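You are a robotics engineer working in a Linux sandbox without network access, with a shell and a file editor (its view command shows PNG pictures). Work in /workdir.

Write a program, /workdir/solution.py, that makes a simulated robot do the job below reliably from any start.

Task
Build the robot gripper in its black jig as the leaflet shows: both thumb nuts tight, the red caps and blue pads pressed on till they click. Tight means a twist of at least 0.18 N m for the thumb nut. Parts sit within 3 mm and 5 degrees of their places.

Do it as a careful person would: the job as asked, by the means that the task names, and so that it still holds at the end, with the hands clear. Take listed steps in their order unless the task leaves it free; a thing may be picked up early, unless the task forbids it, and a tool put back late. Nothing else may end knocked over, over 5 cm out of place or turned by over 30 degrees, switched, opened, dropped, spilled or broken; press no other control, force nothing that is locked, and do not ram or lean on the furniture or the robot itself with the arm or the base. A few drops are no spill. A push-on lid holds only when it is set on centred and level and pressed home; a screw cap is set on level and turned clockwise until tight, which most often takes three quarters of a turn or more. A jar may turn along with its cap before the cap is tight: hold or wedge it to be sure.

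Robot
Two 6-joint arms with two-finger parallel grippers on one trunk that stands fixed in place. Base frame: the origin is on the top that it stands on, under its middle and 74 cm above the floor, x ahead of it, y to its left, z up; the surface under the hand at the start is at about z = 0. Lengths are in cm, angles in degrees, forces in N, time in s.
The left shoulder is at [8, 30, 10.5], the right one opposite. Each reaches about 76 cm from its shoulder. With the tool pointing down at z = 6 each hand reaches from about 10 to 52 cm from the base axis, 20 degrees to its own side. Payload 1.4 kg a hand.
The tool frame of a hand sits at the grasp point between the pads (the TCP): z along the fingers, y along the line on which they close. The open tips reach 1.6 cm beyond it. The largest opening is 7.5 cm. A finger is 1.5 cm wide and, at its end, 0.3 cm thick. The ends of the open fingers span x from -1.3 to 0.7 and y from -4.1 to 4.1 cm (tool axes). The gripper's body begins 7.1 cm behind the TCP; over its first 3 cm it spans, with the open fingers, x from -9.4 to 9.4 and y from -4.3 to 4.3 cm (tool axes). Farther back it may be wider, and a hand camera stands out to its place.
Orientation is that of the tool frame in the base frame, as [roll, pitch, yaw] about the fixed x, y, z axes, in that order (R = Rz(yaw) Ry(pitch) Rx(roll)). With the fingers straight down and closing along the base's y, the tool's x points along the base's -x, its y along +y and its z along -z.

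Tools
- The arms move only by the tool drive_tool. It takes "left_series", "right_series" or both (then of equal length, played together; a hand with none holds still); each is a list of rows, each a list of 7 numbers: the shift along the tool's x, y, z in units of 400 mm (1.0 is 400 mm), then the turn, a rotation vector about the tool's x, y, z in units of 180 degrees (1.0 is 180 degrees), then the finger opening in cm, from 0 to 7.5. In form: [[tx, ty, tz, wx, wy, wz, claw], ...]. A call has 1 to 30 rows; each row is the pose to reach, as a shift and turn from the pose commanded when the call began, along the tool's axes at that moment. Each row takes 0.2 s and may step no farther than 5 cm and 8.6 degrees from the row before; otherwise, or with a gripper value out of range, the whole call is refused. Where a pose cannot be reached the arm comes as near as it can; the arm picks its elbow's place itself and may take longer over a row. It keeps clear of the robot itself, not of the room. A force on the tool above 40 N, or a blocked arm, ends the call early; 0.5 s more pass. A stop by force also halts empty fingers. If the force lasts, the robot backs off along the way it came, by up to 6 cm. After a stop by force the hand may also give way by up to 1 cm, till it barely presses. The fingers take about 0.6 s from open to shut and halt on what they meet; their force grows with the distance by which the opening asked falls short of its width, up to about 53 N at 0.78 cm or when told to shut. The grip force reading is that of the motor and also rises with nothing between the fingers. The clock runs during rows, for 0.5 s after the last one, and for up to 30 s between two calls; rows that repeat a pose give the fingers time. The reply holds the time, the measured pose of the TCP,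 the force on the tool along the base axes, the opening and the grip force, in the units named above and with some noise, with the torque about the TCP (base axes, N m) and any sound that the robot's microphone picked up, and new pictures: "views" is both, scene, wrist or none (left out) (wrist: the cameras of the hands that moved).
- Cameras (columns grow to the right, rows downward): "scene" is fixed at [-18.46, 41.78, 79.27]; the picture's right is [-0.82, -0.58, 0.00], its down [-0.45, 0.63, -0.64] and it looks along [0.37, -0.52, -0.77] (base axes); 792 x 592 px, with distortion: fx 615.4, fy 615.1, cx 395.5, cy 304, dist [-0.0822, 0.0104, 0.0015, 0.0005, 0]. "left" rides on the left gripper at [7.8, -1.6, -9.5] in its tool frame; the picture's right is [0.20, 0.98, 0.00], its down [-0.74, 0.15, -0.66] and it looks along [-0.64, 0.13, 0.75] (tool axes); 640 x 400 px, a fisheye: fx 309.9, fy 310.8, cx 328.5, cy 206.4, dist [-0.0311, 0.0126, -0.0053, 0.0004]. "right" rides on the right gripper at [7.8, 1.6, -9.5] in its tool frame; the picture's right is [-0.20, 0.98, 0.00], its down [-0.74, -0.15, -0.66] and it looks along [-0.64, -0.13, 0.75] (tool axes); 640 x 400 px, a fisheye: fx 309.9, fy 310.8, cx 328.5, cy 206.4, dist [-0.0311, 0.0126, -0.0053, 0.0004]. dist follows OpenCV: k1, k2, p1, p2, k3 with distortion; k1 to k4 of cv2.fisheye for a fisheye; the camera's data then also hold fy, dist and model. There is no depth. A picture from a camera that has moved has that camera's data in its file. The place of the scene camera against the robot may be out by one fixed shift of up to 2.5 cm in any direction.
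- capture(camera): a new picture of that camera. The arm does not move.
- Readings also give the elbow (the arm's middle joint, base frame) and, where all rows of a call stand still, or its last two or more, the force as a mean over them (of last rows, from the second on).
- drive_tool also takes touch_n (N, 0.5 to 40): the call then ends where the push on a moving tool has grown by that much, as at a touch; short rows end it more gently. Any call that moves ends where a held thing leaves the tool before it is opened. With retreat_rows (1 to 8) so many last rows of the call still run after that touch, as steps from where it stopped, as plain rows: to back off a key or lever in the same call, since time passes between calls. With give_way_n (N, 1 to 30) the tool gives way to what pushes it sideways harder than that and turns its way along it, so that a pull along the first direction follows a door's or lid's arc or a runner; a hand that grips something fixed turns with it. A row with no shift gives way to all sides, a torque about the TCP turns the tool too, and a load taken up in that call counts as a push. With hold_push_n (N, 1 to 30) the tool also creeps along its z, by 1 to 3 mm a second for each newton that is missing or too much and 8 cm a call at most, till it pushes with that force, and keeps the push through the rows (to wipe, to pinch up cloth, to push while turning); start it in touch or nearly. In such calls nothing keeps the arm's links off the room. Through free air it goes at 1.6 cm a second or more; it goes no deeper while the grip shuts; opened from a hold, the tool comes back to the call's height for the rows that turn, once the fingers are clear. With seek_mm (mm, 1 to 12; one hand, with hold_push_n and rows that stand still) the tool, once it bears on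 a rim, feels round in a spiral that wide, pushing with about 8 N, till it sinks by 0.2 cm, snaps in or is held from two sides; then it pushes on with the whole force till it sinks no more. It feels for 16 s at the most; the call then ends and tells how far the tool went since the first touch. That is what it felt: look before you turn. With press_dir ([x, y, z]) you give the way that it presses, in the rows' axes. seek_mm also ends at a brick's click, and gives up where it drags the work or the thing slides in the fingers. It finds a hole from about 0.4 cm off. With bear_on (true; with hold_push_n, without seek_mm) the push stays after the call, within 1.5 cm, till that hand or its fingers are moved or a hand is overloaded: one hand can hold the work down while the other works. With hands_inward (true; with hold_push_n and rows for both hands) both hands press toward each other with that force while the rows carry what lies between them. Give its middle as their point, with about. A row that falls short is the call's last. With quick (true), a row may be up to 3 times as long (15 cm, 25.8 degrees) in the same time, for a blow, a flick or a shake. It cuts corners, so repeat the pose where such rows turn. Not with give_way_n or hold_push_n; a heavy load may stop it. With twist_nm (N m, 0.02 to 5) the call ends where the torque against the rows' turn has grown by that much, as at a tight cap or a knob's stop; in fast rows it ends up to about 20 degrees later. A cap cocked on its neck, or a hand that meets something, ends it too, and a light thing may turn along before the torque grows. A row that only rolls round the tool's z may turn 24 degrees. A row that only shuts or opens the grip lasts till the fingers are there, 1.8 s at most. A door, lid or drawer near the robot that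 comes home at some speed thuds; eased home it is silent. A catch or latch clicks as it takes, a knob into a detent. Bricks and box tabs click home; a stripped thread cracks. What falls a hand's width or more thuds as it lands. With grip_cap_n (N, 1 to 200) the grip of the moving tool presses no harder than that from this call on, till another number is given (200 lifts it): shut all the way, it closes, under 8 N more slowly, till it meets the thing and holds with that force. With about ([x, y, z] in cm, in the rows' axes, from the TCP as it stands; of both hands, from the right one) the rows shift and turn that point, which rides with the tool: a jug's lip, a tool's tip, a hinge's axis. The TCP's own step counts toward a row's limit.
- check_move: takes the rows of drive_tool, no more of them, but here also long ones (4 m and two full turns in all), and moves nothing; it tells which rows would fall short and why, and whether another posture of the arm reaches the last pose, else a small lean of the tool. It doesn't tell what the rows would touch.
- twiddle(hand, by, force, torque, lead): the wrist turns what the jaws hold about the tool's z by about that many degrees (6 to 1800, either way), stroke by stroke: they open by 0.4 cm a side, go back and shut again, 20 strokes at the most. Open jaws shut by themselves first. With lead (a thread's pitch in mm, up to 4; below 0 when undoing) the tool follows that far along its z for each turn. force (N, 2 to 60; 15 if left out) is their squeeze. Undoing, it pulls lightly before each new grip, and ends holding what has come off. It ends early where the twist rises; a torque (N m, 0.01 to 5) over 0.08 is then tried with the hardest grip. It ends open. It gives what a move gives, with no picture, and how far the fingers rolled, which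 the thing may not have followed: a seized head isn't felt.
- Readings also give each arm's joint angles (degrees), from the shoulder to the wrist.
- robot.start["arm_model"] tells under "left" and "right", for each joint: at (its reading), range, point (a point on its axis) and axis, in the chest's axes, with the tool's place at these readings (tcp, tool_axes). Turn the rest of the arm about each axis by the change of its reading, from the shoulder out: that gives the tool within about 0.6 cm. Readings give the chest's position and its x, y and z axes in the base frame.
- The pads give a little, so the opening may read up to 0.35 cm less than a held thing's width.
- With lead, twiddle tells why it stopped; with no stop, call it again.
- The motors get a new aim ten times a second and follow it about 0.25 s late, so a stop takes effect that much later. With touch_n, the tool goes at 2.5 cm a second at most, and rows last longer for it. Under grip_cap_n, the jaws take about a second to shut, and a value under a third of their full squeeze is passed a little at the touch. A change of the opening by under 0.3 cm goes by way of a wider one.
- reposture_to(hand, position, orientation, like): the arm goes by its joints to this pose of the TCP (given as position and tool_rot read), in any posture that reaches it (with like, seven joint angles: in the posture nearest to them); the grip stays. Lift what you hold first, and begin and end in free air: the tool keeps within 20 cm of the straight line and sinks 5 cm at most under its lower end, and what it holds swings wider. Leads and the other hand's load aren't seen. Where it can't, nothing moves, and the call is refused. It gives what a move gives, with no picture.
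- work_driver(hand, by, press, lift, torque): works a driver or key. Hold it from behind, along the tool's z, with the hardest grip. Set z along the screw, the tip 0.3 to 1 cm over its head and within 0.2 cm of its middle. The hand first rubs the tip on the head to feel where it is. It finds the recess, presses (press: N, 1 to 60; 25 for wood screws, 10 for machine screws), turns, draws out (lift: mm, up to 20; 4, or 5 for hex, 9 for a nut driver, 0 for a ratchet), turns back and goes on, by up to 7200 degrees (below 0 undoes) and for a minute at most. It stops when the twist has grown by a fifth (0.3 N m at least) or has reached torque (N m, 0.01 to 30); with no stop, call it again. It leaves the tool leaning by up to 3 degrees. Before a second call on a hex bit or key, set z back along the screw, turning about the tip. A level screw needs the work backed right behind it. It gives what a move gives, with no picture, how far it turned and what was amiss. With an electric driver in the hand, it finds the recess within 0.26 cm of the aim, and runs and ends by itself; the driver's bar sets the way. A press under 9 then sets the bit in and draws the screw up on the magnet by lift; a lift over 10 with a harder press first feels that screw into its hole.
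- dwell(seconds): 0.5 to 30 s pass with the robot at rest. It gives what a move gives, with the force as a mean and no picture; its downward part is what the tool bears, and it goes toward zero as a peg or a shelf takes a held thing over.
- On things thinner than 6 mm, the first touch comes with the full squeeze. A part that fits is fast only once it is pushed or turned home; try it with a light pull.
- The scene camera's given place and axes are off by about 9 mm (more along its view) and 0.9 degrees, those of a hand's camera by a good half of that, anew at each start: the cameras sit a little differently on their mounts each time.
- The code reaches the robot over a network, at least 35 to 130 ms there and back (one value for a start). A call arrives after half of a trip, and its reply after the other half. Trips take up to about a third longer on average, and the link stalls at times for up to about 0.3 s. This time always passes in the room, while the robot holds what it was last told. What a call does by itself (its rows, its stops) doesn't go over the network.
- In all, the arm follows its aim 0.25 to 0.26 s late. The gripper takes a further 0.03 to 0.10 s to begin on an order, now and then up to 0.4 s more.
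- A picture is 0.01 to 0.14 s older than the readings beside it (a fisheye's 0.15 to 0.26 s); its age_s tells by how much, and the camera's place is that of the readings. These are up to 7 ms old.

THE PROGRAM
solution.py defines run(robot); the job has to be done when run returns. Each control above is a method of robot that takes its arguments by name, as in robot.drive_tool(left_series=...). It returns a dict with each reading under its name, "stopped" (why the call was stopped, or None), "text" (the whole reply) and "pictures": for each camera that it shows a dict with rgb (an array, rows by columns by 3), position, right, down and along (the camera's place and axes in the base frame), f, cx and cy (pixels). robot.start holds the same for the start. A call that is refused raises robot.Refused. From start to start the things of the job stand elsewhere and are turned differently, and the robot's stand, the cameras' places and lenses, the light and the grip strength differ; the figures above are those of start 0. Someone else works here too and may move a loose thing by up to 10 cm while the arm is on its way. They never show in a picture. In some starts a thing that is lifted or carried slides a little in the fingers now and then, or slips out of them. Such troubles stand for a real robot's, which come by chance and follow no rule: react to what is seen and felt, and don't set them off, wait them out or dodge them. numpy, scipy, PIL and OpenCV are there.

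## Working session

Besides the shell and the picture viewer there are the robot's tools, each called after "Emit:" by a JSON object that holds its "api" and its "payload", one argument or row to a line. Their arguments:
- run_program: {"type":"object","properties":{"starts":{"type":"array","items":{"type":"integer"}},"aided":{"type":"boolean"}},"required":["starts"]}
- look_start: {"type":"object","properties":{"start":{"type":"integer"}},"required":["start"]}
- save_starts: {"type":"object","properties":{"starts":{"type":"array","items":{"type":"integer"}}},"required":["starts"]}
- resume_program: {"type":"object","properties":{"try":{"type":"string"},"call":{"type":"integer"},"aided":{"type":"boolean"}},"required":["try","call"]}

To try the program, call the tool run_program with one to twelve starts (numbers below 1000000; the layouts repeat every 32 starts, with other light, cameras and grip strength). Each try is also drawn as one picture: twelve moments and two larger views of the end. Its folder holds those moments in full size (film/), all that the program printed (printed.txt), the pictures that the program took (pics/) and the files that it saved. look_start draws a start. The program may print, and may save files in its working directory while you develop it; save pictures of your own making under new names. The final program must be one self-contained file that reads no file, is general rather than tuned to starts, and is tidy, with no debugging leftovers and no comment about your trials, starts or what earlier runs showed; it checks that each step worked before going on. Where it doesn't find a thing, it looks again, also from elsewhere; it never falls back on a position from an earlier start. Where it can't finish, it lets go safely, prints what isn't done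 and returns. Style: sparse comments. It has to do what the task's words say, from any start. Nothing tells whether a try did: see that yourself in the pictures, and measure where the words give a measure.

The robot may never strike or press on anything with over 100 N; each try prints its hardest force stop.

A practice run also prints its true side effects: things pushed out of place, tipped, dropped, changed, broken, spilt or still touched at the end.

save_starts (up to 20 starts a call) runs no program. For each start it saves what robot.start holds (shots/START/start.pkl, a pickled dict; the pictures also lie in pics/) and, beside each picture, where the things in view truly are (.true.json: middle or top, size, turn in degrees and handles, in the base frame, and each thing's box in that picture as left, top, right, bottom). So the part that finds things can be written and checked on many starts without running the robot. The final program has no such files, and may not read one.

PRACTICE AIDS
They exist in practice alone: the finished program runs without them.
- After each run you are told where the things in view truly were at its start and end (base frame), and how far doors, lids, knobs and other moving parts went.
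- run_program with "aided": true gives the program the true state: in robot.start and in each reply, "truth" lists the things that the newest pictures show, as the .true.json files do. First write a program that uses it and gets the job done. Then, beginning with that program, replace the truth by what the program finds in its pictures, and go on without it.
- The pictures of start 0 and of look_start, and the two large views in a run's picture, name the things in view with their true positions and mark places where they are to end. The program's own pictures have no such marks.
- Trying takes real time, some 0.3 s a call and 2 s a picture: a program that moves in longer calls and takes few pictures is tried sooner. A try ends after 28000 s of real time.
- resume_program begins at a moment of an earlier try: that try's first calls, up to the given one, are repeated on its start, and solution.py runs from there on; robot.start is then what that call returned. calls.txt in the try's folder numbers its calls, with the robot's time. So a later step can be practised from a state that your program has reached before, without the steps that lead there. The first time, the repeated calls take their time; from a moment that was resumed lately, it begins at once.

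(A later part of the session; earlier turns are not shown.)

```bash
cd /workdir && cat src/0_head.txt src/a_geom.py src/b_cam.py src/d_models.py
```

```text
"""Builds the gripper kit in its jig, in the leaflet's order.

Parts are found by fitting their outlines to the hand cameras' pictures. The arms are calibrated on
the jig, and every pick and every insertion is aimed anew from a close look.
"""
from contextlib import suppress
from functools import lru_cache
from itertools import product

import cv2
import numpy as np
from scipy import ndimage
from scipy.spatial import ConvexHull
from scipy.spatial.distance import cdist
from scipy.spatial.transform import Rotation

rad, deg, norm = np.radians, np.degrees, np.linalg.norm


# ---------------------------------------------------------------- poses (cm, degrees)

def shift(x=0.0, y=0.0, z=0.0):
    T = np.eye(4)
    T[:3, 3] = x, y, z
    return T


def turn(axis, angle):
    c, s = np.cos(rad(angle)), np.sin(rad(angle))
    i, j = (axis + 1) % 3, (axis + 2) % 3
    T = np.eye(4)
    T[i, i], T[i, j], T[j, i], T[j, j] = c, -s, s, c
    return T


def flat(x, y, yaw=0.0, z=0.0):
    return shift(x, y, z) @ turn(2, yaw)


def inv(T):
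    out = np.eye(4)
    out[:3, :3] = T[:3, :3].T
    out[:3, 3] = -T[:3, :3].T @ T[:3, 3]
    return out


def apply(T, points):
    return np.asarray(points, float) @ T[:3, :3].T + T[:3, 3]


def from_vec(v):
    T = np.eye(4)
    T[:3, :3] = cv2.Rodrigues(rad(np.asarray(v[3:6], float)))[0]
    T[:3, 3] = v[:3]
    return T


def to_vec(T):
    return np.r_[T[:3, 3], Rotation.from_matrix(T[:3, :3]).as_rotvec(degrees=True)]


def yaw_of(T):
    return deg(np.arctan2(T[1, 0], T[0, 0]))


def tilt_of(T):
    return deg(np.arccos(min(1.0, abs(T[2, 2]))))


def wrap(angle, period=360.0):
    return (angle + period / 2) % period - period / 2


def heading(angle):
    return np.array([np.cos(rad(angle)), np.sin(rad(angle))])


DOWN = turn(1, 180)


def tool_pose(p, yaw, pitch=0.0, roll=0.0):
    """Fingers down; the camera looks towards `yaw`, and `pitch` swings the fingers that way."""
    return shift(*p) @ turn(2, yaw) @ turn(0, roll) @ turn(1, -pitch) @ DOWN


# ---------------------------------------------------------------- arm kinematics

UPPER, FORE, WRIST, HAND = 26.4, (24.5, 6.0), 7.4, (4.4, 0.0, 16.63)


class Chain:
    """One arm's links. Joints: azimuth, shoulder, elbow, wrist pitch, wrist lean, roll."""

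    def __init__(self, side):
        self.base = np.array([6.0, 30.0 * side, 10.5])
        swing = sorted((148.0 * side, -173.0 * side))
        self.low = np.array([swing[0], -88, 2, -88, -88, -118.0])
        self.high = np.array([swing[1], 118, 175, 88, 88, 118.0])

    def frames(self, q):
        f1 = shift(*self.base) @ turn(2, q[0])
        f2 = f1 @ shift(2) @ turn(1, q[1])
        f3 = f2 @ shift(z=UPPER) @ turn(1, q[2] - 90)
        f4 = f3 @ shift(FORE[0], 0, FORE[1]) @ turn(1, q[3] - 90)
        f5 = f4 @ shift(z=-WRIST) @ turn(0, q[4])
        f6 = f5 @ turn(2, q[5])
        return np.array([f1, f2, f3, f4, f5, f6, f6 @ DOWN @ shift(*HAND)])

    def fk(self, q):
        return self.frames(q)[-1]

    def ik(self, T):
        p = T[:3, 3] - T[:3, :3] @ HAND - self.base
        azimuth = deg(np.arctan2(p[1], p[0]))
        R = turn(2, -azimuth) @ T @ DOWN
        pitch = np.arctan2(R[0, 2], R[2, 2])
        lean, roll = -np.arcsin(np.clip(R[1, 2], -1, 1)), np.arctan2(R[1, 0], R[1, 1])
        r, z = np.hypot(p[0], p[1]) - 2 + WRIST * np.sin(pitch), p[2] + WRIST * np.cos(pitch)
        fore, d = np.hypot(*FORE), np.hypot(r, z)
        if not 5 < d < UPPER + fore:
            return None
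        shoulder = np.arctan2(r, z) - np.arccos((UPPER ** 2 + d * d - fore ** 2) / (2 * UPPER * d))
        elbow = np.pi - np.arccos((UPPER ** 2 + fore ** 2 - d * d) / (2 * UPPER * fore)) + np.arctan2(FORE[1], FORE[0])
        return np.r_[azimuth, deg([shoulder, elbow, pitch + np.pi - shoulder - elbow, lean, roll])]

    def slack(self, q):
        """Degrees left to the nearest joint limit or to a stretched elbow."""
        return -90.0 if q is None else min((q - self.low).min(), (self.high - q).min(), q[2] - 26)


# ---------------------------------------------------------------- cameras

class Lens:
    def __init__(self, picture):
        self.f = np.array([picture["f"], picture["fy"]])
        self.c = np.array([picture["cx"], picture["cy"]])
        self.k = np.asarray(picture["dist"], float)
        self.fisheye = picture["model"] == "fisheye"
        self.size = picture["rgb"].shape[1::-1]

    def project(self, p):
        x, y, z = p[..., 0], p[..., 1], p[..., 2]
        k = self.k
        if self.fisheye:
            r = np.hypot(x, y) + 1e-9
            t = np.minimum(np.arctan2(r, z), 1.6)
            s = t * t
            g = t * (1 + s * (k[0] + s * (k[1] + s * (k[2] + s * k[3])))) / r
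            return np.stack([x * g, y * g], -1) * self.f + self.c
        z = np.maximum(z, 1e-3)
        x, y = x / z, y / z
        s = np.minimum(x * x + y * y, 1.5)
        g = 1 + s * (k[0] + s * (k[1] + s * k[4]))
        return np.stack([x * g + 2 * k[2] * x * y + k[3] * (s + 2 * x * x),
                         y * g + 2 * k[3] * x * y + k[2] * (s + 2 * y * y)], -1) * self.f + self.c

    def shows(self, uv, margin=4):
        ok = (uv > margin).all(-1) & (uv < np.array(self.size) - 1 - margin).all(-1)
        return ok & (norm(uv - self.c, axis=-1) < 312 - margin) if self.fisheye else ok

    def rays(self, pixels):
        pixels = np.asarray(pixels, float)
        K = np.array([[self.f[0], 0, self.c[0]], [0, self.f[1], self.c[1]], [0, 0, 1]])
        undo = cv2.fisheye.undistortPoints if self.fisheye else cv2.undistortPoints
        xy = undo(pixels.reshape(-1, 1, 2), K, self.k).reshape(pixels.shape)
        d = np.concatenate([xy, np.ones_like(xy[..., :1])], -1)
        return d / norm(d, axis=-1, keepdims=True)


def camera_pose(position, right, along):
    T = shift(*position)
    T[:3, :3] = Rotation.from_matrix(np.array([right, np.cross(along, right), along], float).T).as_matrix()
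    return T


def camera_mount(side):
    return camera_pose((7.8, -1.6 * side, -9.4), (0.2028 * side, 0.9792, 0), (-0.6433, 0.1333 * side, 0.7539))


def read_pose(reply, hand):
    T = shift(*reply[hand + "_position"])
    T[:3, :3] = Rotation.from_euler("xyz", reply[hand + "_tool_rot"], degrees=True).as_matrix()
    return T


def sample(image, pixels):
    p = pixels.reshape(-1, 2).astype(np.float32)
    n = len(p)
    p = np.vstack([p, np.zeros((-n % 512, 2), np.float32)]).reshape(-1, 512, 2)
    out = cv2.remap(image, p, None, cv2.INTER_LINEAR, borderMode=cv2.BORDER_REPLICATE)
    return out.reshape(-1, *image.shape[2:])[:n].reshape(pixels.shape[:-1] + image.shape[2:])


# ---------------------------------------------------------------- the kit

PALM_Y, KNUCKLE, POSTS = -5.66, (3.735, 1.69), ((0.0, 0.0), (3.105, -1.2))
HOLES, STUD, PEGS = ((1.6, 1.505), (4.705, 0.305)), (2.92, -1.385), ((1.553, -0.6), (0.0, 2.78))
PITCH, BLADE_Y = 3.6, 6.04


def both(points):
    return [(m * x, y) for x, y in points for m in (1, -1)]


def jig_shape():
    s = Shape(0.3).prism(rounded(-9.477, 9.477, -10.722, 10.722, 0.66), -0.83, 0, kind=DARK, crease=False)
    for m in (1, -1):
        s.mark(rounded(m * 3.734 - 0.851, m * 3.734 + 0.851, 2.52, 9.4, 0.31), 0, LINE)
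        s.mark(stadium((m * 3.738, 1.682), (m * 6.846, 0.495), 0.947), 0, LINE)
        bar = (5.921, 0.35), (5.986, 0.6), (6.28, 0.6)
        s.hull([(m * x, PALM_Y + y, z) for y in (-2.55, 2.55) for x, z in bar], BRIGHT, False)
        for k in (1, -1):
            bar = (2.594, 0.35), (2.765, 0.6), (2.973, 0.6)
            s.hull([(m * x, PALM_Y + k * y, z) for x in (3.61, 5.865) for y, z in bar], BRIGHT, False)
            s.mark(arc((m * 8.322, k * 9.57), 0.458, n=12), 0.27, BRIGHT)
    for peg in both(np.add(PEGS, KNUCKLE)):
        s.mark(arc(peg, 0.29, n=10), 0.605, BRIGHT)
    s.mark(np.array([(-1.2, -8.3), (-1.2, -9.043), (1.2, -9.043), (1.2, -8.3)]), 0, LINE, False)
    return s.done()


def palm_shape():
    outline = rounded(-5.785, 5.785, -2.487, 2.487, 0.49)
    s = Shape().prism(outline, 0, 1.39, drawn=False).mark(outline, 1.39)
    s.prism(rounded(-1.56, 1.56, -2.49, -1.755, 0), 1.39, 2.38)
    s.prism(rounded(-0.9, 0.9, -3.3, -2.49, 0), 0.1, 2.0, drawn=False)
    for hole in both(HOLES):
        s.mark(arc(hole, 0.497), 1.39)
    for stud in both([STUD]):
        s.post(stud, 0.61, 1.39, 2.43).post(stud, 0.296, 2.43, 4.0)
    return s.done()


def finger_shape(m):
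    posts = np.multiply(POSTS, (m, 1))
    s = Shape().prism(stadium(*posts, 0.895), 0.03, 1.34).prism(rounded(-0.8, 0.8, 0, 4.28, 0), 0.03, 1.34)
    s.prism(rounded(-0.8, 0.8, 4.28, 7.6, 0), 0.03, 0.55).prism(rounded(-0.24, 0.24, 5.03, 7.05, 0), 0.55, 1.84)
    for post, peg in zip(posts, np.multiply(PEGS, (m, 1))):
        s.post(post, 0.393, 1.34, 3.27, 0.08).mark(arc(peg, 0.352), 1.34)
    return s.done()


def cover_shape():
    s = Shape().prism(rounded(-5.78, 5.78, -2.485, 2.485, 0.51), 0.05, 0.76, crease=False)
    for hole, r in zip(both([*HOLES, STUD]), (0.46, 0.46, 0.46, 0.46, 0.365, 0.365)):
        s.mark(arc(hole, r), 0.76)
    return s.done()


def link_shape():
    s = Shape().prism(stadium((0, -3.115), (0, 3.115), 0.777), 0.08, 0.9, crease=False)
    return s.mark(arc((0, 3.112), 0.465), 0.9).mark(arc((0, -3.112), 0.465), 0.9).done()


def rack_shape():
    outline = rounded(-6.99, 6.99, -1.795, 1.795, 0.48)
    s = Shape().prism(outline, 0, 1.6, drawn=False).mark(outline, 1.6)
    for k in range(4):
        s.mark(arc(((k - 1.5) * PITCH, 0), 0.555), 1.6)
    return s.done()


def leaflet_shape(half=21.0):
    s = Shape(1.0).hull([(x, y, z) for x in (-half, half) for y, z in ((0, 0), (15, 26), (20, 0))], drawn=False)
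    s.prism(rounded(-half, half, -1, 0, 0), 0, 0.8, drawn=False)
    face = turn(0, 60)
    s.mark(rounded(-half, half, 0, 30, 0), 0.05, plane=face)
    s.mark(rounded(10.78, 19.56, 1.54, 11.6, 0), 0.05, DARK, plane=face)
    for left in (-19.6, 18.8), (-9.5, 17.5), (0.5, 17.6), (10.6, 17.7), (-19.6, 4.3), (-9.5, 4.1), (0.5, 5.7):
        s.mark(np.add(left, [(0, 0), (5.9, -1.85), (9, 2.8), (3.1, 4.65)]), 0.05, DARK, plane=face)
    return s.done()


@lru_cache(None)
def jaw_shape(opening):
    s = Shape()
    rings = ((0.6, -0.6), (0, 0.27), 1.31), ((0.6, -2.91), (0.07, 0.755), -1.35), ((0.63, -6.75), (0.35, 2.46), -5.5)
    for m in (1, -1):
        tip, neck, root = ([(x, m * (opening / 2 + y), z) for x in xs for y in ys] for xs, ys, z in rings)
        s.hull(tip + neck, DARK, False).hull(neck + root, DARK, False)
    half = max(4.4, opening / 2 + 3)
    return s.prism(rounded(-11, 0.9, -half, half, 0), -10, -5.3, drawn=False).done()


SHAPES = {
    "jig": jig_shape(), "palm": palm_shape(), "right finger": finger_shape(1), "left finger": finger_shape(-1),
    "cover": cover_shape(), "link": link_shape(), "rack": rack_shape(), "leaflet": leaflet_shape(),
    "pin": Shape().post((0, 0), 0.385, 0, 3.28, 0.08).mark(arc((0, 0), 0.32, n=14), 3.28).done(),
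    "pad": Shape().prism(rounded(-0.752, 0.752, -1.502, 1.502, 0.19), 0.03, 1.92, crease=False)
                  .mark(rounded(-0.26, 0.26, -1.01, 1.01, 0), 0, plane=DOWN).done(),
    "cap": Shape().post((0, 0), 0.73, 0.03, 1.32, 0.1, crease=False).mark(arc((0, 0), 0.46), 0, plane=DOWN).done(),
    "nut": Shape().post((0, 0), 1.26, 0.56, 1.48, crease=False).post((0, 0), 0.7, 0, 0.56, drawn=False)
                  .mark(arc((0, 0), 0.33), 1.48).mark(arc((0, 0), 0.33), 0, plane=DOWN)
                  .mark(arc((0, 0), 0.73), 0, plane=DOWN).done(),
}

# Other ways in which a dropped part comes to rest: its turns about z and then y, the height of its middle,
# and how far the hand must tip it back for it to come to rest nearer upright.
TUMBLES = {"upturned nut": (0, 180, 0.76, 80), "lying nut": (0, 90, 1.26, 75), "leaning nut": (0, 45, 1.02, 45),
           "upturned pad": (0, 180, 1.03, 70), "lying pad": (0, 90, 0.75, 70),
           "upturned cap": (0, 180, 0.7, 77), "lying cap": (0, 90, 0.75, 70),
           "lying left finger": (0, 90, 0.87, 60), "lying right finger": (180, 90, 0.87, 60),
           "lying palm": (-90, 90, 2.487, 65), "lying pin": (0, 90, 0.4, 88)}
PART = {**{kind: kind for kind in SHAPES}, **{kind: kind.split(" ", 1)[1] for kind in TUMBLES}}


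def rest_pose(kind):
    if kind not in TUMBLES:
        return np.eye(4)
    yaw, angle, height, _ = TUMBLES[kind]
    return shift(z=height) @ turn(1, angle) @ turn(2, yaw) @ shift(z=-SHAPES[PART[kind]].centre[2])


def tipped(kind):
    """The kind that a tumbled part becomes when tipped back, and its pose in that one's frame as it is let go."""
    result = kind.replace("upturned", "lying") if "upturned" in kind else PART[kind]
    pose, short = rest_pose(result) @ inv(rest_pose(kind)), min(TUMBLES[kind][1], 90) - TUMBLES[kind][3]
    pose = pose @ shift(*SHAPES[kind].centre) @ turn(1, short) @ shift(*-SHAPES[kind].centre)
    return result, shift(z=-apply(pose, SHAPES[kind].points)[:, 2].min()) @ pose


SHAPES.update({kind: SHAPES[PART[kind]].posed(rest_pose(kind)) for kind in TUMBLES})
```

```bash
cd /workdir && cat src/g_find.py src/h_scout.py
```

```text
# ---------------------------------------------------------------- looking

def lock_on(picture, shape, poses, reach, blockers=(), every=2):
    """The best of these poses once each has been slid over the picture, and its score."""
    best = 0.0, poses[0]
    for pose in poses:
        trace = Trace(picture, shape, pose, blockers, every)
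        if len(trace.p) > 4:
            step, score = trace.slide(reach)
            if score > best[0]:
                best = score, panned(picture, pose, trace.uv.mean(0), step)
    return best


def spot_jig(picture, slop):
    """The jig's pose in the robot's base frame, from a camera whose axes are off by up to `slop` degrees."""
    cell, shape = 0.6, SHAPES["jig"]
    xy = np.stack(np.meshgrid(np.arange(-35, 85, cell), np.arange(-70, 70, cell)), -1)
    points = apply(inv(picture.given), np.dstack([xy, np.full(xy.shape[:2], JIG[2, 3])]))
    uv = picture.lens.project(points)
    shown = picture.lens.shows(uv) & (points[..., 2] > 1)
    light = sample(cv2.GaussianBlur(picture.colour[..., 0], (0, 0), 1), uv)
    dark = (np.clip((0.5 - light / np.percentile(light[shown], 70)) / 0.15, -1, 1) * shown).astype(np.float32)
    patch, scores = np.stack(np.meshgrid(*[np.arange(-28, 29) * cell] * 2), -1), []
    for yaw in range(0, 180, 6):
        outside = (abs(patch @ turn(2, yaw)[:2, :2]) - (9.5, 10.7)).max(-1)
        plate, ring = outside < 0, (outside > 0.3) & (outside < 2.5)
        scores.append(cv2.filter2D(dark, -1, plate / plate.sum() - ring / ring.sum(), borderType=cv2.BORDER_CONSTANT))
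    scores = np.array(scores)
    peaks = np.argwhere((scores == ndimage.maximum_filter(scores, (5, 9, 9), mode="wrap")) & (scores > 0.5))
    best = 0.0, None
    for k, row, column in sorted(peaks, key=lambda i: -scores[tuple(i)])[:6]:
        for flip in (0, 180):
            pose = inv(picture.given) @ flat(*xy[row, column], 6 * k + flip) @ JIG
            yaws, lifts = np.arange(-3 - slop, 4 + slop, 3), np.arange(-slop, slop + 1, 3) / 2
            tries = [pose @ flat(0, 0, a, z) for a, z in product(yaws, lifts)]
            pose = lock_on(picture, shape, tries, 12 + 4 * slop, every=3)[1]
            fit = Fit(picture, shape, pose, sure(2, 2, 1.5, 1 + slop, 1 + slop, 5), reaches=(5 + slop, 5, 3, 2))
            score = fit.support * fit.seen / fit.whole
            if score > best[0]:
                best = score, picture.given @ fit.pose
    return best


# A part's colour against the table's, as log(red / green) and log(blue / green).
TINTS = {"table": (0, 0), "grey": (-0.04, 0.15), "cap": (1.0, -0.04), "link": (0.6, -0.9), "nut": (0.17, -0.65),
         "pad": (-0.95, 0.55), "cover": (-0.48, 0.53)}
# Each kind's tint, its area from above and the turn after which it looks the same.
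LOOKS = {"palm": ("grey", 62, 360), "left finger": ("grey", 18, 360), "right finger": ("grey", 18, 360),
         "rack": ("grey", 52, 180), "cover": ("cover", 56, 360), "link": ("link", 11.5, 180),
         "pad": ("pad", 4.5, 180), "nut": ("nut", 5, 0), "cap": ("cap", 1.8, 0), "pin": ("grey", 1.8, 0),
         "lying pin": ("grey", 2.6, 180)}
LOOKS = {kind: (*LOOKS[PART[kind]][:2], LOOKS[PART[kind]][2] if "upturned" in kind else 360) for kind in TUMBLES} | LOOKS
CELL = 0.25


def on_table(pose):
    return flat(*pose[:2, 3], yaw_of(pose))


def all_yaws(kind):
    return np.arange(0, LOOKS[kind][2] or 1, 8.0 if SHAPES[kind].radius > 3 else 15.0)


def likeliest(things):
    return max(filter(None, things), key=lambda t: t.quality, default=None)


def find_leaflet(picture, camera, blockers=()):
    """The leaflet's best-fitting place behind the jig."""
    shape, back, best = SHAPES["leaflet"], inv(camera), Thing("leaflet", np.eye(4))
    steps = np.stack(np.meshgrid(np.arange(-5, 5, 0.35), np.arange(-4, 4, 0.35), [0.0]), -1).reshape(-1, 1, 3)
    for x in (-6, 4):
        for yaw in np.arange(-6, 7, 1.5):
            pose = flat(x, 19, yaw)
            trace = Trace(picture, shape, back @ pose, blockers, 3)
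            if trace.weight.sum() < 0.3 * trace.whole:
                break
            scores = trace.scores(picture.lens.project(apply(back, apply(pose, trace.p) + steps)))
            if scores.max() > best.quality:
                best = Thing("leaflet", shift(*steps[scores.argmax(), 0]) @ pose, scores.max())
    return best


class View:
    """A hand camera's picture, with the arm's state when it was taken."""

    def __init__(self, arm):
        self.arm, self.cal, self.bench = arm, arm.cal, arm.bench
        pictures = arm.reply.get("pictures") or arm.robot.capture(camera=arm.name)["pictures"]
        self.picture = Picture(pictures[arm.name])
        self.state, self.jaws = (arm.index, arm.q, arm.lash), jaw_shape(round(arm.width, 1))

    @property
    def camera(self):
        return self.cal.tool(*self.state) @ self.arm.mount

    def blockers(self, things=(), margin=0.12):
        back, held = inv(self.camera), self.arm.held
        found = [(self.jaws, inv(self.arm.mount), 0.15)] + [(t.shape, back @ t.pose, margin) for t in things]
        return found + ([(held.shape, inv(self.arm.mount) @ held.pose, 0.2)] if held else [])

    def prior(self, seen, *sigmas):
        return np.linalg.inv(self.cal.doubt(*self.state, seen) + np.diag(np.square(sigmas)))

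    def learn_jaws(self):
        pose = inv(self.arm.mount)
        tries = [pose @ flat(0, 0, a) @ shift(-0.64 * d, 0, 0.75 * d) for a in (-2, 0, 2) for d in (-1, -0.5, 0, 0.5, 1)]
        start = lock_on(self.picture, self.jaws, tries, 45)[1]
        fit = Fit(self.picture, self.jaws, start, sure(0.6, 0.6, 0.6, 2, 2, 2), reaches=(12, 6, 3, 2), mean=pose)
        if fit.support > 0.6:
            self.cal.learn("jaws", *self.state, fit)
        return fit.support > 0.6

    def learn_jig(self, on_it=()):
        shape, pose = SHAPES["jig"], inv(self.camera) @ JIG
        blockers, start = self.blockers([*self.bench.built, *on_it], 0.3), pose
        spread = np.sqrt(np.diag(self.cal.doubt(*self.state, pose)))
        if spread[:2].max() > 0.2:
            yaws, lifts = (np.arange(-int(n), int(n) + 1) for n in (spread[5], 2 * spread[2]))
            tries = [pose @ flat(0, 0, 2.5 * a, z) for a, z in product(yaws, lifts)]
            start = lock_on(self.picture, shape, tries, 60, blockers, 3)[1]
        reaches = (12, 8, 5, 3) if spread[:2].max() > 0.2 else (6, 3)
        fit = Fit(self.picture, shape, start, self.prior(pose, *[0.1] * 6) / 4, blockers, reaches, pose)
        if fit.support < 0.68 or fit.seen < 90:
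            return None
        self.cal.learn("jig", *self.state, fit)
        return fit

    def chroma(self, points):
        pixels = self.picture.lens.project(apply(inv(self.camera), points))
        logs = np.log(sample(cv2.GaussianBlur(self.picture.rgb, (0, 0), 1.0), pixels) + np.float32(8))
        return logs[:, ::2] - logs[:, 1:2], logs[:, 1]

    def tints(self, chroma):
        return cdist((chroma - self.arm.bare) * (1, 0.7), np.array(list(TINTS.values())) * (1, 0.7)).argmin(1)

    def table_map(self):
        """The table from above: each cell's place, and its tint's number or -1 where it is not seen."""
        (x0, y0), (x1, y1) = self.bench.FREE
        cells = np.stack(np.meshgrid(np.arange(x0, x1, CELL), np.arange(y0, y1, CELL), [0.7]), -1)[:, :, 0]
        coarse = cells[2::4, 2::4]
        shown = self.arm.sees(self.state[1], coarse.reshape(-1, 3)).reshape(coarse.shape[:2])
        shown = np.kron(shown, np.ones((4, 4))) > 0
        tints = np.full(shown.shape, -1)
        if shown.sum() > 1000:
            chroma, light = self.chroma(cells[shown])
            bare = (light > np.percentile(light, 80) - 0.7) & (chroma[:, 1] < np.percentile(chroma[:, 1], 70))
            self.arm.bare = np.median(chroma[bare], 0)
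            tints[shown] = self.tints(chroma)
        return cells, tints

    def fit_loose(self, kind, pose, perched=False):
        """A part refined from about this pose, flat on the table or perched on other things; or None."""
        shape, seen, spin = SHAPES[kind], inv(self.camera) @ pose, 12 if LOOKS[kind][2] else 0.1
        lean, free = 1.5 if shape.small else 10, perched and PART[kind] != "pin"
        prior = self.prior(seen, 1, 1, *((0.8, lean, lean) if free else (0.03, 0.2, 0.2)), spin)
        blockers = self.blockers(self.bench.screens(pose[:3, 3]), -0.3 if free else 0.12)
        fit = Fit(self.picture, shape, seen, prior, blockers, (8, 5, 3, 2)[not free:])
        if fit.support < (0.45 if PART[kind] == "pin" else 0.55) or fit.seen < 0.35 * fit.whole:
            return None
        outline = Trace(self.picture, shape, fit.pose)
        share = min(1.0, fit.seen / outline.weight.sum(), 1.6 * fit.seen / fit.whole)
        pose, quality = self.camera @ fit.pose, fit.support * share ** 0.5 - norm(fit.pose[:3, 3]) / 200
        if shape.small and PART[kind] in self.bench.upset:    # its holes tell which way up it lies
            holes = np.average(shape.crease[outline.index] == 2, weights=outline.weight)
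            quality += (0.4 * holes - 0.03 * ("lying" in kind)) * (PART[kind] != "pin")
        pose = self.rested(shape, pose) if free else pose
        raised = apply(pose, shape.centre)[2] > shape.centre[2] + 0.35 or tilt_of(pose) > 2.5
        thing = Thing(kind, pose if perched and raised else on_table(pose), quality)
        thing.fit, thing.raised, thing.perched = fit, raised, perched and raised
        return thing

    def refit(self, thing):
        return self.fit_loose(thing.kind, thing.pose, thing.perched)

    def rested(self, shape, pose):
        """The pose, moved along the line of sight to where the part bears on something without sinking in."""
        centre, under = apply(pose, shape.centre), [self.bench.jig]
        sight = (self.camera[:3, 3] - centre) / (self.camera[2, 3] - centre[2])
        if shape.small:
            under += [t for t in self.bench.near(centre, 2) if not t.shape.small]
        for lift in np.arange(-0.8, 0.85, 0.1) if shape.small else np.arange(0, 0.35, 0.1):
            moved = shift(*sight * lift) @ pose
            if min(apply(moved, shape.points)[:, 2].min(), gap_to(under, shape, moved)) > -0.03:
                break
        return moved

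    def matches(self, kind, spot, yaws, reach):
        """Level poses within reach of a spot at which a part's outline lies on edges, each after its score."""
        shape, back, found = SHAPES[kind], inv(self.camera), []
        reach = int(np.clip(reach * self.picture.lens.f[0] / norm(apply(back, spot)), 5, 55))
        blockers = self.blockers(self.bench.screens(spot))
        for yaw in yaws:
            pose = flat(*spot[:2], yaw, spot[2]) @ shift(*-shape.points[:, :2].mean(0))
            trace = Trace(self.picture, shape, back @ pose, blockers, 2 if shape.radius > 3 else 1)
            if trace.weight.sum() > 0.25 * trace.whole:
                step, score = trace.slide(reach)
                centre = apply(pose, shape.centre)
                ray = self.camera[:3, :3] @ self.picture.lens.rays(self.picture.lens.project(apply(back, centre)) + step)
                moved = self.camera[:3, 3] + ray * (centre[2] - self.camera[2, 3]) / ray[2]
                found.append((score, shift(*moved - centre) @ pose))
        return found

    def search(self, kind, spot, axis=None):
        """The best fit of this kind of part near a spot on the table, at any turn or along an axis."""
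        yaws = all_yaws(kind)
        if axis is not None:
            yaws = [axis + a + b for a in range(0, LOOKS[kind][2], 180) for b in range(-16, 17, 4)]
        tries = self.matches(kind, np.r_[spot[:2], 0], yaws, 0.5 + SHAPES[kind].radius / 3)
        return self.best_of(kind, tries, False)

    def best_of(self, kind, matches, perched):
        poses = [pose for _, pose in sorted(matches, key=lambda match: -match[0])[:4]]
        if SHAPES[kind].small and LOOKS[kind][2] == 360:
            poses += [pose @ turn(2, 180) for pose in poses]
        fits = [self.fit_loose(kind, pose, perched) for pose in poses]
        return likeliest(t for t in fits if t and (not perched or self.may_lie(t)))

    def comb(self, kind, xy, reach):
        """The best fit of a kind near a place, at whatever height the things there may hold it."""
        things = [self.bench.jig, *self.bench.built, *self.bench.loose]
        top = max((t.points[:, 2].max() for t in things if t.distance([(*xy, 1)])[0] < 1.2 * reach), default=0)
        heights = (0, JIG[2, 3])[:1 + (top > 0)] if PART[kind] == "pin" else np.arange(0.4, top, 0.8)
        return self.best_of(kind, [m for z in heights for m in self.matches(kind, np.r_[xy, z], all_yaws(kind), reach)], True)

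    def find_fallen(self, part, cells):
        """Combs these cells for a part that lies on the jig or on other parts, or is too slim to show as a patch."""
        step = 3 if SHAPES[part].small else 6
        shown = np.maximum(*(self.arm.sees(self.state[1], c) for c in (cells, cells * (1, 1, 0) + (0, 0, 5.5))))
        places = np.unique(np.round(cells[shown > 0.5, :2] / step) * step, axis=0)
        fits = [self.comb(kind, xy, 0.55 * step) for xy in places for kind in self.bench.kinds_of(part)]
        self.all_fits = fits  #DBG
        best = likeliest(t for t in fits if t and (t.perched or part == "pin"))
        if best and best.quality > 0.46:
            self.note(best)

    def identify(self, thing):
        """A part that may lie any way up, found anew; near ties go to what was believed."""
        spot, kinds = thing.centre, sorted({thing.kind, *self.bench.kinds_of(PART[thing.kind])})
        fits = [self.search(kind, spot + (*step, 0)) for kind in kinds for step in ((0, 0), *heading(np.r_[0:360:90]).T)]
        fits += [self.fit_loose(t.kind, t.pose @ turn(2, 180)) for t in fits if t and LOOKS[t.kind][2] == 360]
        fits += [t for t in (self.comb(kind, spot[:2], 2) for kind in kinds) if t and t.perched]

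        def credit(t):
            turned = abs(wrap(yaw_of(t.pose) - yaw_of(thing.pose), LOOKS[t.kind][2] or 1))
            return t.quality + 0.08 * (t.kind == thing.kind and turned < 45) - 0.03 * t.perched

        return max((t for t in [*fits, self.refit(thing)] if t and self.may_lie(t)), key=credit, default=None)

    def may_lie(self, thing):
        """Whether a part could truly lie like this, rather than being a pattern of the jig or of other parts."""
        bench, part, light = self.bench, PART[thing.kind], self.picture.colour[..., 0]
        middles = apply(thing.pose, [corners.mean(0) for corners in thing.shape.corners])
        inner = (thing.points + thing.centre) / 2 if thing.shape.small else middles
        pixels = self.picture.lens.project(apply(inv(self.camera), inner))
        tints = np.array(list(TINTS))[self.tints(self.chroma(inner)[0])]
        likely = np.median(sample(light, pixels)) > 0.3 * np.percentile(light, 70)
        if part == "pin":
            others = [t for t in bench.near(thing.centre, 2) if t.racked or PART[t.kind] != part or t in bench.built]
            apart = min(t.distance(thing.centre + [(0, 0, 0.4)])[0] for t in (bench.leaflet, *others))
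            above, below = bench.jig.distance([(*thing.centre[:2], JIG[2, 3] + z) for z in (0.35, -0.4)])
            borne = below < 0 and above > 0.3 if thing.perched else below > 0.7
            likely = likely and apart > 0.7 and borne and np.isin(tints, ["grey", "table"]).mean() > 0.5
        elif thing.shape.small:
            likely = (tints == part).mean() > 0.5
        return (likely and thing.points[:, 2].min() > -0.2 and tilt_of(thing.pose) < 40
                and gap_to(bench.built, thing.shape, thing.pose) > -0.35
                and all(norm(t.centre - thing.centre) > 1.5 for t in bench.built if t.kind == part))

    def blobs(self, cells, tints):
        """Patches that are not table: the kinds each may be, its middle, and its axis if it has one."""
        for number, tint in list(enumerate(TINTS))[1:]:
            mask = cv2.morphologyEx(np.uint8(tints == number), cv2.MORPH_CLOSE, np.ones((3, 3)))
            mask = cv2.morphologyEx(mask, cv2.MORPH_OPEN, np.ones((3, 3)))
            labels, count = ndimage.label(cv2.dilate(mask, np.ones((3, 3))))
            for label in range(1, count + 1):
                points = cells[(labels == label) & (mask > 0)]
                kinds = [kind for kind, (own, area, _) in LOOKS.items()
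                         if own == tint and self.bench.expects(kind) and 0.35 < len(points) * CELL ** 2 / area < 2 + 3 / area ** 0.5]
                if kinds:
                    sizes, axes = np.linalg.eigh(np.cov(points[:, :2].T))
                    axis = deg(np.arctan2(axes[1, 1], axes[0, 1])) if sizes[1] > 3.5 * sizes[0] else None
                    yield kinds, points.mean(0), axis

    def find_parts(self):
        """Brings the list of loose parts up to date with this picture."""
        cells, tints = self.table_map()
        loose = self.bench.loose
        for thing in list(loose):
            under = tints[norm(cells[..., :2] - thing.points.mean(0)[:2], axis=-1) < 1.6]
            if PART[thing.kind] != "pin" and (under == 0).all():    # pins mirror the table
                loose.remove(thing)
        for kinds, spot, axis in self.blobs(cells, tints):
            best = likeliest(t for t in loose if t.kind in kinds and norm(t.centre - spot) < 1 + t.shape.radius / 3)
            known = best and best.quality > 0.75 - norm(spot - self.camera[:3, 3]) / 200
            yaws = {"link": axis and axis + 90, "rack": axis, "cover": axis}
            best = known and self.refit(best) or likeliest(self.search(kind, spot, yaws.get(kind)) for kind in kinds)
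            if best and best.quality > 0.4:
                self.note(best)

    def note(self, thing, surely=False):
        """Enters a part in the list, unless a better sighting claims its place and is not belied here."""
        rivals = [t for t in self.bench.loose if not t.racked and norm(t.centre - thing.centre) < 9
                  and (norm(t.centre - thing.centre) < 1 or gap_to([t], thing.shape, thing.pose) < -0.2)]
        if thing.fit.support > 0.7 and thing.fit.seen > 80 and thing.quality > 0.55 and not thing.raised:
            self.cal.learn(thing.kind, *self.state, thing.fit)
        for rival in () if surely else rivals:
            if rival.quality > thing.quality and (thing.quality < 0.55 or self.refit(rival)):
                return
        self.bench.loose[:] = [t for t in self.bench.loose if t not in rivals] + [thing]
        if thing.kind == "rack" and (surely or thing.quality > 0.5):
            self.bench.fill_rack(thing)


# ---------------------------------------------------------------- getting to know the bench

FOLDED, UPRIGHT = (-20, 100, 80), (4, 82, 80)


class Scout:
    """Finds the jig, calibrates the arms on it and keeps track of the loose parts."""

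    def __init__(self, robot):
        self.robot, self.cal, self.bench = robot, Calibration(), Bench()
        self.arms = [Arm(robot, i, self.cal, self.bench) for i in (0, 1)]
        self.arms[0].other, self.arms[1].other = self.arms[::-1]
        self.rng = np.random.default_rng(1)

    def find_jig(self):
        """Looks with the scene camera, then with the hands drawn in, sweeping them round."""
        pictures = [Picture(self.robot.start["pictures"]["scene"])]
        for swing in (0, 25, 50, -25, None):
            for picture in pictures:
                score, pose = spot_jig(picture, 6 * picture.lens.fisheye)
                if score > 0.42:
                    self.cal.expect_jig(pose)
                    return self.note_leaflet(find_leaflet(picture, JIG @ inv(pose) @ picture.given))
            if swing is None:
                raise Trouble("the jig is nowhere to be seen")
            pictures = []
            for arm in self.arms:
                side = np.sign(arm.chain.base[1])
                arm.play([np.array([arm.rest[0] - side * swing, *FOLDED, 0, -40 * side])], look=True)
                pictures.append(View(arm).picture)
            pictures.insert(0, Picture(self.robot.capture(camera="scene")["pictures"]["scene"]))

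    def viewpoints(self, arm, targets, distances, count, floor=ALOFT, pitches=(-35, 25)):
        """Clear tool poses whose camera looks at one of the targets."""
        found, around = [], arm.surroundings()
        sight = arm.mount[:3, :3] @ (0, -0.24, 0.97)
        for _ in range(40 * count):
            tool = tool_pose((0, 0, 0), self.rng.uniform(-180, 180), self.rng.uniform(*pitches), self.rng.uniform(-14, 14))
            target = targets[self.rng.integers(len(targets))]
            tool[:3, 3] = target - tool[:3, :3] @ (arm.mount[:3, 3] + sight * self.rng.uniform(*distances))
            q = arm.solve(tool, 6) if tool[2, 3] > floor else None
            if q is not None and (arm.room(q, OPEN, None, around) >= np.array([4, floor])).all():
                found.append((tool, q))
                if len(found) == count:
                    break
        return found

    def choose_rest(self, arm):
        """A folded posture, as far from the parts and the other arm as the room allows."""
        around, best = arm.surroundings(), -np.inf
        for azimuth, fold in product(np.arange(arm.chain.low[0] + 8, arm.chain.high[0] - 7, 12), (FOLDED, UPRIGHT)):
            q = np.array([azimuth, *fold, 0, 0]) - self.cal.own(arm.index)[:6]
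            hand, elbow = self.cal.tool(arm.index, q, 0 * q)[:2, 3], arm.balls(q, OPEN)[6, :2]
            away = min(norm(hand - arm.other.foot[:2]), 65) + min(norm(elbow - arm.other.foot[:2]), 63)
            score = min(norm(hand), 45) + away - 0.08 * abs(azimuth)
            if arm.room(q, OPEN, None, around)[0] > 4 and score > best:
                best, arm.rest = score, q

    def park(self, arm):
        if not arm.resting:
            arm.travel(self.cal.tool(arm.index, arm.rest, arm.lash))

    def calibrate(self, arm):
        """Looks at the jig from varied postures; returns those in which it looked for parts too."""
        arm.drive([arm.reading] * 2, OPEN, look=True)
        knows_jaws, learnt, visited, searched = View(arm).learn_jaws(), 0, [arm.q], []
        targets = np.c_[self.rng.uniform(-4, 4, (30, 2)), np.zeros(30)]
        for _ in range(14):
            floor = (10.5, 9, 8, ALOFT + 0.5)[min(learnt, 3)]
            options = (self.viewpoints(arm, targets, (19, 32), 16, floor)
                       or self.viewpoints(arm, targets, (25, 48), 16, floor, (-10, 40)))
            if not options or learnt == 9:
                break
            novelty = [norm((np.array(visited) - q) * (1, 1, 1, 1, 2, 0.5), axis=1).min() - 0.1 * abs(q - arm.q).max()
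                       for _, q in options]
            view = self.look(arm, options[int(np.argmax(novelty))][0])
            if view:
                visited.append(arm.q)
                knows_jaws = view.learn_jaws() if not knows_jaws or learnt in (2, 6) else True
                learnt += view.learn_jig() is not None
                if learnt > 2:
                    self.take_in(view)
                    searched.append(arm.q)
        return searched

    def look(self, arm, tool):
        try:
            arm.travel(tool, OPEN, look=True)
        except Trouble:
            return None
        return View(arm)

    def take_in(self, view):
        if self.bench.leaflet.quality < 0.5:
            self.note_leaflet(find_leaflet(view.picture, view.camera, view.blockers()))
        view.find_parts()

    def note_leaflet(self, leaflet):
        if leaflet.quality > max(0.38, self.bench.leaflet.quality):
            self.bench.leaflet = leaflet

    def table_cells(self):
        (x0, y0), (x1, y1) = self.bench.FREE
        cells = np.stack(np.meshgrid(np.arange(x0 + 2, x1, 3), np.arange(y0 + 2, y1, 3), [0.7]), -1).reshape(-1, 3)
        robot = np.array([self.cal.stand[:3, 3], *(arm.foot for arm in self.arms)])
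        return cells[(self.bench.distance(cells) > 0.8) & (cdist(cells[:, :2], robot[:, :2]).min(1) > 6)
                     & (self.bench.jig.shape.distance(cells - (0, 0, 1)) > 0.5)]

    def survey(self, arm, cells, weights, wanted):
        """Looks at cells, the weightiest first, until the wanted parts are known; yields each view."""
        for _ in range(9):
            urge = weights.copy()
            for thing in self.bench.loose:
                urge[norm((cells - thing.centre)[:, :2], axis=1) < 3] *= 1 + 30 * (thing.quality <= 0.52)
            within = urge * (norm(cells - arm.foot, axis=1) < 78)
            if not self.missing(wanted) or within.sum() < 0.1:
                return
            targets = cells[self.rng.choice(len(cells), 40, p=within / within.sum())]
            options = self.viewpoints(arm, targets, (20, 38), 30, ALOFT + 1.5 * bool(self.bench.built), (-35, 35))
            sights = [arm.sees(q, cells) for _, q in options]
            gains = [urge @ s / (1 + abs(q - arm.q).max() / 400) for s, (_, q) in zip(sights, options)]
            if not options or max(gains) < 0.04 * urge.sum():
                return
            k = int(np.argmax(gains))
            view = self.look(arm, options[k][0])
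            weights *= 1 - sights[k] * (1 if view else 0.5)
            if view:
                self.take_in(view)
                yield view

    def missing(self, wanted):
        known = [PART[t.kind] for t in self.bench.loose if t.quality > 0.52]
        return any(wanted.count(kind) > known.count(kind) for kind in wanted)

    def get_ready(self, wanted):
        """Finds the jig, calibrates both arms and maps the wanted parts."""
        self.find_jig()
        far, near = sorted(self.arms, key=lambda arm: -norm(arm.foot[:2]))
        self.choose_rest(far)
        self.choose_rest(near)
        cells = self.table_cells()
        weights = np.ones(len(cells))
        for arm in (far, near):
            self.park(arm.other)
            for q in self.calibrate(arm):
                weights *= 1 - 0.8 * arm.sees(q, cells)
            list(self.survey(arm, cells, weights, wanted))
```

```bash
cd /workdir && cat src/i_grasp.py src/z_run.py; cat t_30.py; cat t_29.py | head -60
```

```text
# ---------------------------------------------------------------- choosing grasps

def grips(xs, ys, yaw, width, tips):
    """Spots at which a part is held, the hand's yaw there (None for any), its width, the fingertips' height."""
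    return [((x, y), yaw, width, tips) for x in xs for y in ys]


GRIPS = {"palm": grips((2.3, -2.3, 3.1, -3.1), [0], 0, 4.97, 0.7),
         "left finger": grips([0], (2.5, 3.2), 90, 1.6, 0.3),
         "right finger": grips([0], (2.5, 3.2), 90, 1.6, 0.3),
         "pin": grips([0], [0], None, 0.8, 2.0),
         "link": grips([0], (0, 1.3, -1.3), 90, 1.56, 0.15),
         "cover": grips((0, 2.5, -2.5), [0], 0, 4.97, 0.15),
         "nut": grips([0], [0], None, 2.52, 0.7),
         "pad": grips([0], [0], 90, 1.5, 0.7),
         "cap": grips([0], [0], None, 1.47, 0.3),
         "upturned nut": grips([0], [0], None, 2.52, 0.1),
         "lying nut": grips([0.28], [0], 0, 2.52, 0.6),
         "leaning nut": grips([0.2], [0], 0, 2.52, 0.7),
         "upturned pad": grips([0], [0], 0, 3.0, 0.35),
         "lying pad": grips([0], [0], 0, 3.0, 0.15),
         "upturned cap": grips([0], [0], None, 1.47, 0.15),
         "lying cap": grips([0], [0], 0, 1.47, 0.1),
         "lying left finger": grips([0.9], [-1.2], 0, 0.8, 3.3),
         "lying right finger": grips([0.9], [1.2], 0, 0.8, 3.3),
         "lying palm": grips([1.3], (2.92, -2.92), 0, 0.6, 3.2),
         "lying pin": grips([1.0], [0], 0, 0.8, 0.05)}
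# Grips that are only good for getting a part out of a tight spot.
BY_POST, BY_BLADE = grips([0], [0], None, 0.8, 1.8), grips([0], [6], 90, 0.5, 0.8)
SPARE_GRIPS = {"palm": grips((4.4, -4.4), [0], 0, 4.97, 0.5),
               "left finger": BY_POST + grips([-3.105], [-1.2], None, 0.8, 1.8) + BY_BLADE,
               "right finger": BY_POST + grips([3.105], [-1.2], None, 0.8, 1.8) + BY_BLADE,
               "link": grips([0], (2.6, -2.6), 90, 1.56, 0.15),
               "cover": grips((4.4, -4.4), [0], 0, 4.97, 0.15),
               "nut": grips([0], [0], None, 2.52, 1.05),
               "pad": grips([0], [0], 0, 3.0, 0.7) + grips([0], (0, 0.9, -0.9), 90, 1.5, 1.1),
               "upturned pad": grips([0], [0], 90, 1.5, 0.7),
               "lying pad": grips([0], [0], 90, 1.8, 0.4),
               "lying cap": grips([0], [0], 90, 1.2, 0.3),
               "lying nut": grips([0], [0], 90, 1.48, 0.9),
               "lying pin": grips((0, -1.0), [0], 0, 0.8, 0.05)}
HOVER = 3.5


class Grasp:
    """The tool's pose in a part's frame as it takes the part, and once the shut jaws have squared the part up.

    The part is left as the kind `result`, with the pose `tilt` in that one's frame.
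    """

    def __init__(self, kind, spot, yaw, width, tips, pitch, roll=0, skew=0, tipping=False):
        tips = 0.1 if roll and tips < 1 else tips
        self.kind, self.width, self.tips, self.pitch, self.roll, self.skew = kind, width, tips, pitch, roll, skew
        self.wide = (width + 1.3) / np.cos(rad(skew)) + 2 * abs(np.tan(rad(skew))) + abs(np.tan(rad(roll)))
        self.free = width + 0.9
        pinch = tips + 0.35 * np.cos(rad(pitch)) + 0.6 * abs(np.sin(rad(pitch)))
        self.square = tool_pose((*spot, pinch), yaw, pitch) @ shift(z=0.35 - TIP)
        pinch += self.wide / 2 * abs(np.sin(rad(roll)))
        self.tool = tool_pose((*spot, pinch), yaw + skew, pitch, roll) @ shift(z=0.35 - TIP)
        self.result, self.tilt = tipped(kind) if tipping else (kind, np.eye(4))
        self.leave = self.tilt @ self.square
        self.cost = (abs(pitch) / 10 + (abs(pitch) > 20) + abs(roll) / 5 + abs(skew) / 8
                     + 0.3 * abs(norm(spot) - norm(GRIPS[kind][0][0])))

    @lru_cache(None)
    def fits(self):
        span = self.width / np.cos(rad(self.skew)) + 1.2 * abs(np.tan(rad(self.skew)))
        upper = self.tips + span * abs(np.sin(rad(self.roll)))
        if self.roll and upper > min(SHAPES[self.kind].points[:, 2].max() - 0.3, self.tips + 0.9):
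            return False
        return self.wide <= OPEN and gap_to([Thing(self.kind, np.eye(4))], jaw_shape(round(self.wide, 1)), self.tool) > 0.1


@lru_cache(None)
def grasps(kind, rough=False):
    """Grasps that take a part on to its seat or nearer upright; the rough ones only move it over the table."""
    if kind in TUMBLES and not rough:
        leans = (0, 45 - TUMBLES[kind][3]), (0, 38 - TUMBLES[kind][3]), (180, 45)
        return [Grasp(kind, spot, yaw, width, tips, pitch, tipping=True)
                for yaw, pitch in leans for spot, _, width, tips in GRIPS[kind]]
    found = []
    for spot, yaw, width, tips in GRIPS[kind] + SPARE_GRIPS.get(kind, []) * rough:
        yaws = [yaw, yaw + 180] if yaw is not None else range(0, 360, 20) if "finger" in kind else [0]
        pitches = (0, -8, 8, -15, 15, 22, 30) + (-22, 37, 45, 52) * rough
        rolls = (0, -10, 10, -20, 20, -28, 28) if rough and width < 4 and kind != "pin" else [0]
        skews = (0, -18, 18, -33, 33) if rough and yaw is not None else [0]
        found += [Grasp(kind, spot, a, width, tips, *lean) for a in yaws for lean in product(pitches, rolls, skews)]
    return sorted(found, key=lambda g: g.cost)


def twins(kind, pose):
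    """The poses in which a part looks the same as at this one."""
    step = 15 if GRIPS[kind][0][1] is None else LOOKS[kind][2]
    return [pose @ turn(2, a) for a in range(0, 360, step)]


def backed(tool, height, upright):
    """The tool raised by this height, straight up or back along its fingers."""
    return shift(z=height) @ tool if upright else tool @ shift(z=height / tool[2, 2])


def strain(arm, tool, opening, but=(), rise=HOVER, upright=True, least=1.2, leeway=0.08):
    """How awkward it is for the arm to come down to this pose; None if it cannot."""
    q = arm.solve(tool, 2.5)
    above = None if q is None else arm.solve(backed(tool, rise, upright), 2.5)
    if above is None:
        return None
    misses = np.array([norm(step[3:]) for T in arm.bench.failed if norm((step := to_vec(inv(T) @ tool))[:3]) < 2.5])
    around, balls = arm.surroundings(arm.other.rest), arm.balls(q, opening)[12:25]
    room = min(arm.room(joints, opening, None, around)[0] for joints in (q, above))
    room = min(room, 0.8 + (balls[:, 2] - balls[:, 3]).min())
    others = arm.bench.near(tool[:3, 3], 14, but) + [arm.bench.jig]
    for thing in others if room >= least else ():
        room = min(room, 1 + (thing.distance(balls[:, :3]) - balls[:, 3]).min())
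    gap = room >= least and gap_to(others, jaw_shape(round(opening, 1)), tool)
    if not gap >= leeway or (misses < 28).sum() > 1:
        return None
    return (8 / min(arm.chain.slack(q), arm.chain.slack(above)) + 3 / min(room, 4) + 0.2 / min(gap, 0.8)
            + abs(q[4]) / 30 + (1 + 3 * np.exp(-misses / 40)).sum())


def easiest(options):
    return min((o for o in options if o[0] is not None), key=lambda o: o[0], default=None)


def in_view(arm, tool, spot):
    """Whether the leaflet leaves the camera of the hovering hand a view of this spot."""
    leaflet = arm.bench.leaflet
    eye, spot = apply(inv(leaflet.pose), [(backed(tool, HOVER, False) @ arm.mount)[:3, 3], (*spot[:2], 1.5)])
    return not leaflet.shape.hides(eye, spot[None], 0.7)[0]


def to_take(arm, grasp, pose, but=(), least=1.2):
    """The least strain with which this grasp takes the part at this pose, and the part's twin for it."""
    upright, leeway = grasp.kind == "pin", min(0.28, least / 3)
    best = easiest((strain(arm, twin @ grasp.tool, grasp.wide, but, HOVER, upright, least, leeway), twin)
                   for twin in twins(grasp.kind, pose) if in_view(arm, twin @ grasp.tool, pose[:3, 3]))
    return best if best and grasp.fits() else None


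def to_leave(arm, grasp, pose, but=(), least=1.2):
    return easiest((strain(arm, twin @ grasp.leave, grasp.free, but, HOVER, True, least), twin)
                   for twin in twins(grasp.result, pose))


def twin_of(way):
    if way is None:
        raise Trouble("there is no room for the hand")
    return way[1]


def run(robot):
    cv2.setNumThreads(1)
    builder, steps = Builder(robot), leaflet_steps()
    try:
        builder.get_ready(["rack"] + [kind for kind, _ in steps if kind in LOOKS])
        builder.build(steps)
    except Trouble as trouble:
        print("Stopped: %s. Not done: %s." % (trouble, ", ".join("%s %d" % (kind, n + 1) for kind, n in steps)))
    builder.stand_back()
from t_29 import *
ims=[]
for s,v in list(views('030_start13',139,147))[:6]:
    s.bench.upset={'left finger'}; k='lying left finger'; P=flat(-.07,3.91,-5.9,.8)
    f=v.fit_loose(k,P,True); t0=time.time()
    g=v.comb(k,(0,6),3.3); t1=time.time()-t0
    ms=sorted([m for z in np.arange(.4,2,.8) for m in v.matches(k,np.r_[0,6,z],all_yaws(k),3.3)],key=lambda m:-m[0])[:5]
    print(v.tag,desc(f),f and v.may_lie(f),'comb',desc(g),'%.1fs'%t1,[(round(float(a),2),to_vec(p)[[0,1,2,5]].round().tolist()) for a,p in ms],'sees',v.arm.sees(v.state[1],np.array([(0,6,5.5),(0,6,0.)])))
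    if f:
        light=v.picture.colour[...,0]; inner=apply(f.pose,[c.mean(0) for c in f.shape.corners]); px=v.picture.lens.project(apply(inv(v.camera),inner))
        print('   light',sample(light,px)/np.percentile(light,70), to_vec(f.pose))
    ims.append(crop(v,(0,6,1.5),[f],'%d'%(v.tag[0]),W=200,S=300))
sheet(ims,6,'v/b.png')
import os; os.environ['OPENBLAS_NUM_THREADS']='1'
from rp import *
cv2.setNumThreads(1)
def views(name,lo,hi):
    r=Run(name)
    for k,(tag,state,width,x,held) in enumerate(r.log['views']):
        if lo<=tag[0]<=hi:
            c0=[f for f in cks(name) if int(f.split('_')[-1][:-4])<tag[0]]; s=ck(name,len(c0)-1); s.__class__=Builder
            s.cal.adopt(x); v=r.view(s,k); v.arm.trim=np.eye(4)
            yield s,v
def crop(v,P,things=(),text='',W=110,S=240):
    c=v.picture.lens.project(apply(inv(v.camera),np.array(P,float))[None])[0]
    im=cv2.resize(cv2.getRectSubPix(np.ascontiguousarray(v.picture.rgb),(W,W),tuple(map(float,c))),(S,S),interpolation=cv2.INTER_CUBIC)
    for f in filter(None,things):
        for u in Trace(v.picture,f.shape,inv(v.camera)@f.pose).uv[::2]: cv2.circle(im,tuple(int(x) for x in (u-c)*S/W+S/2),1,(0,255,0),-1)
    im=im[::-1,::-1].copy(); cv2.putText(im,text,(2,12),0,.42,(255,255,0),1); return im
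def desc(f): return '%s%s %.2f'%(f.kind[:7],'^'*int(f.perched),f.quality) if f else '-'
if __name__=='__main__':
    ims=[]
    for s,v in views('029_start5',390,560):
        P=(-.5,3.2,2)
        if norm(v.cal.tool(*v.state)[:2,3]-P[:2])>4.5 or v.arm.held or 400<v.tag[0]<497: continue
        s.bench.upset={'nut'}
        f=v.identify(Thing('lying nut',flat(*P[:2],0,.8)))
        print(v.tag,desc(f),f and to_vec(f.pose),f and f.fit.support)
        ims.append(crop(v,P,[f],'%d %s'%(v.tag[0],desc(f))))
    sheet(ims,6)
```

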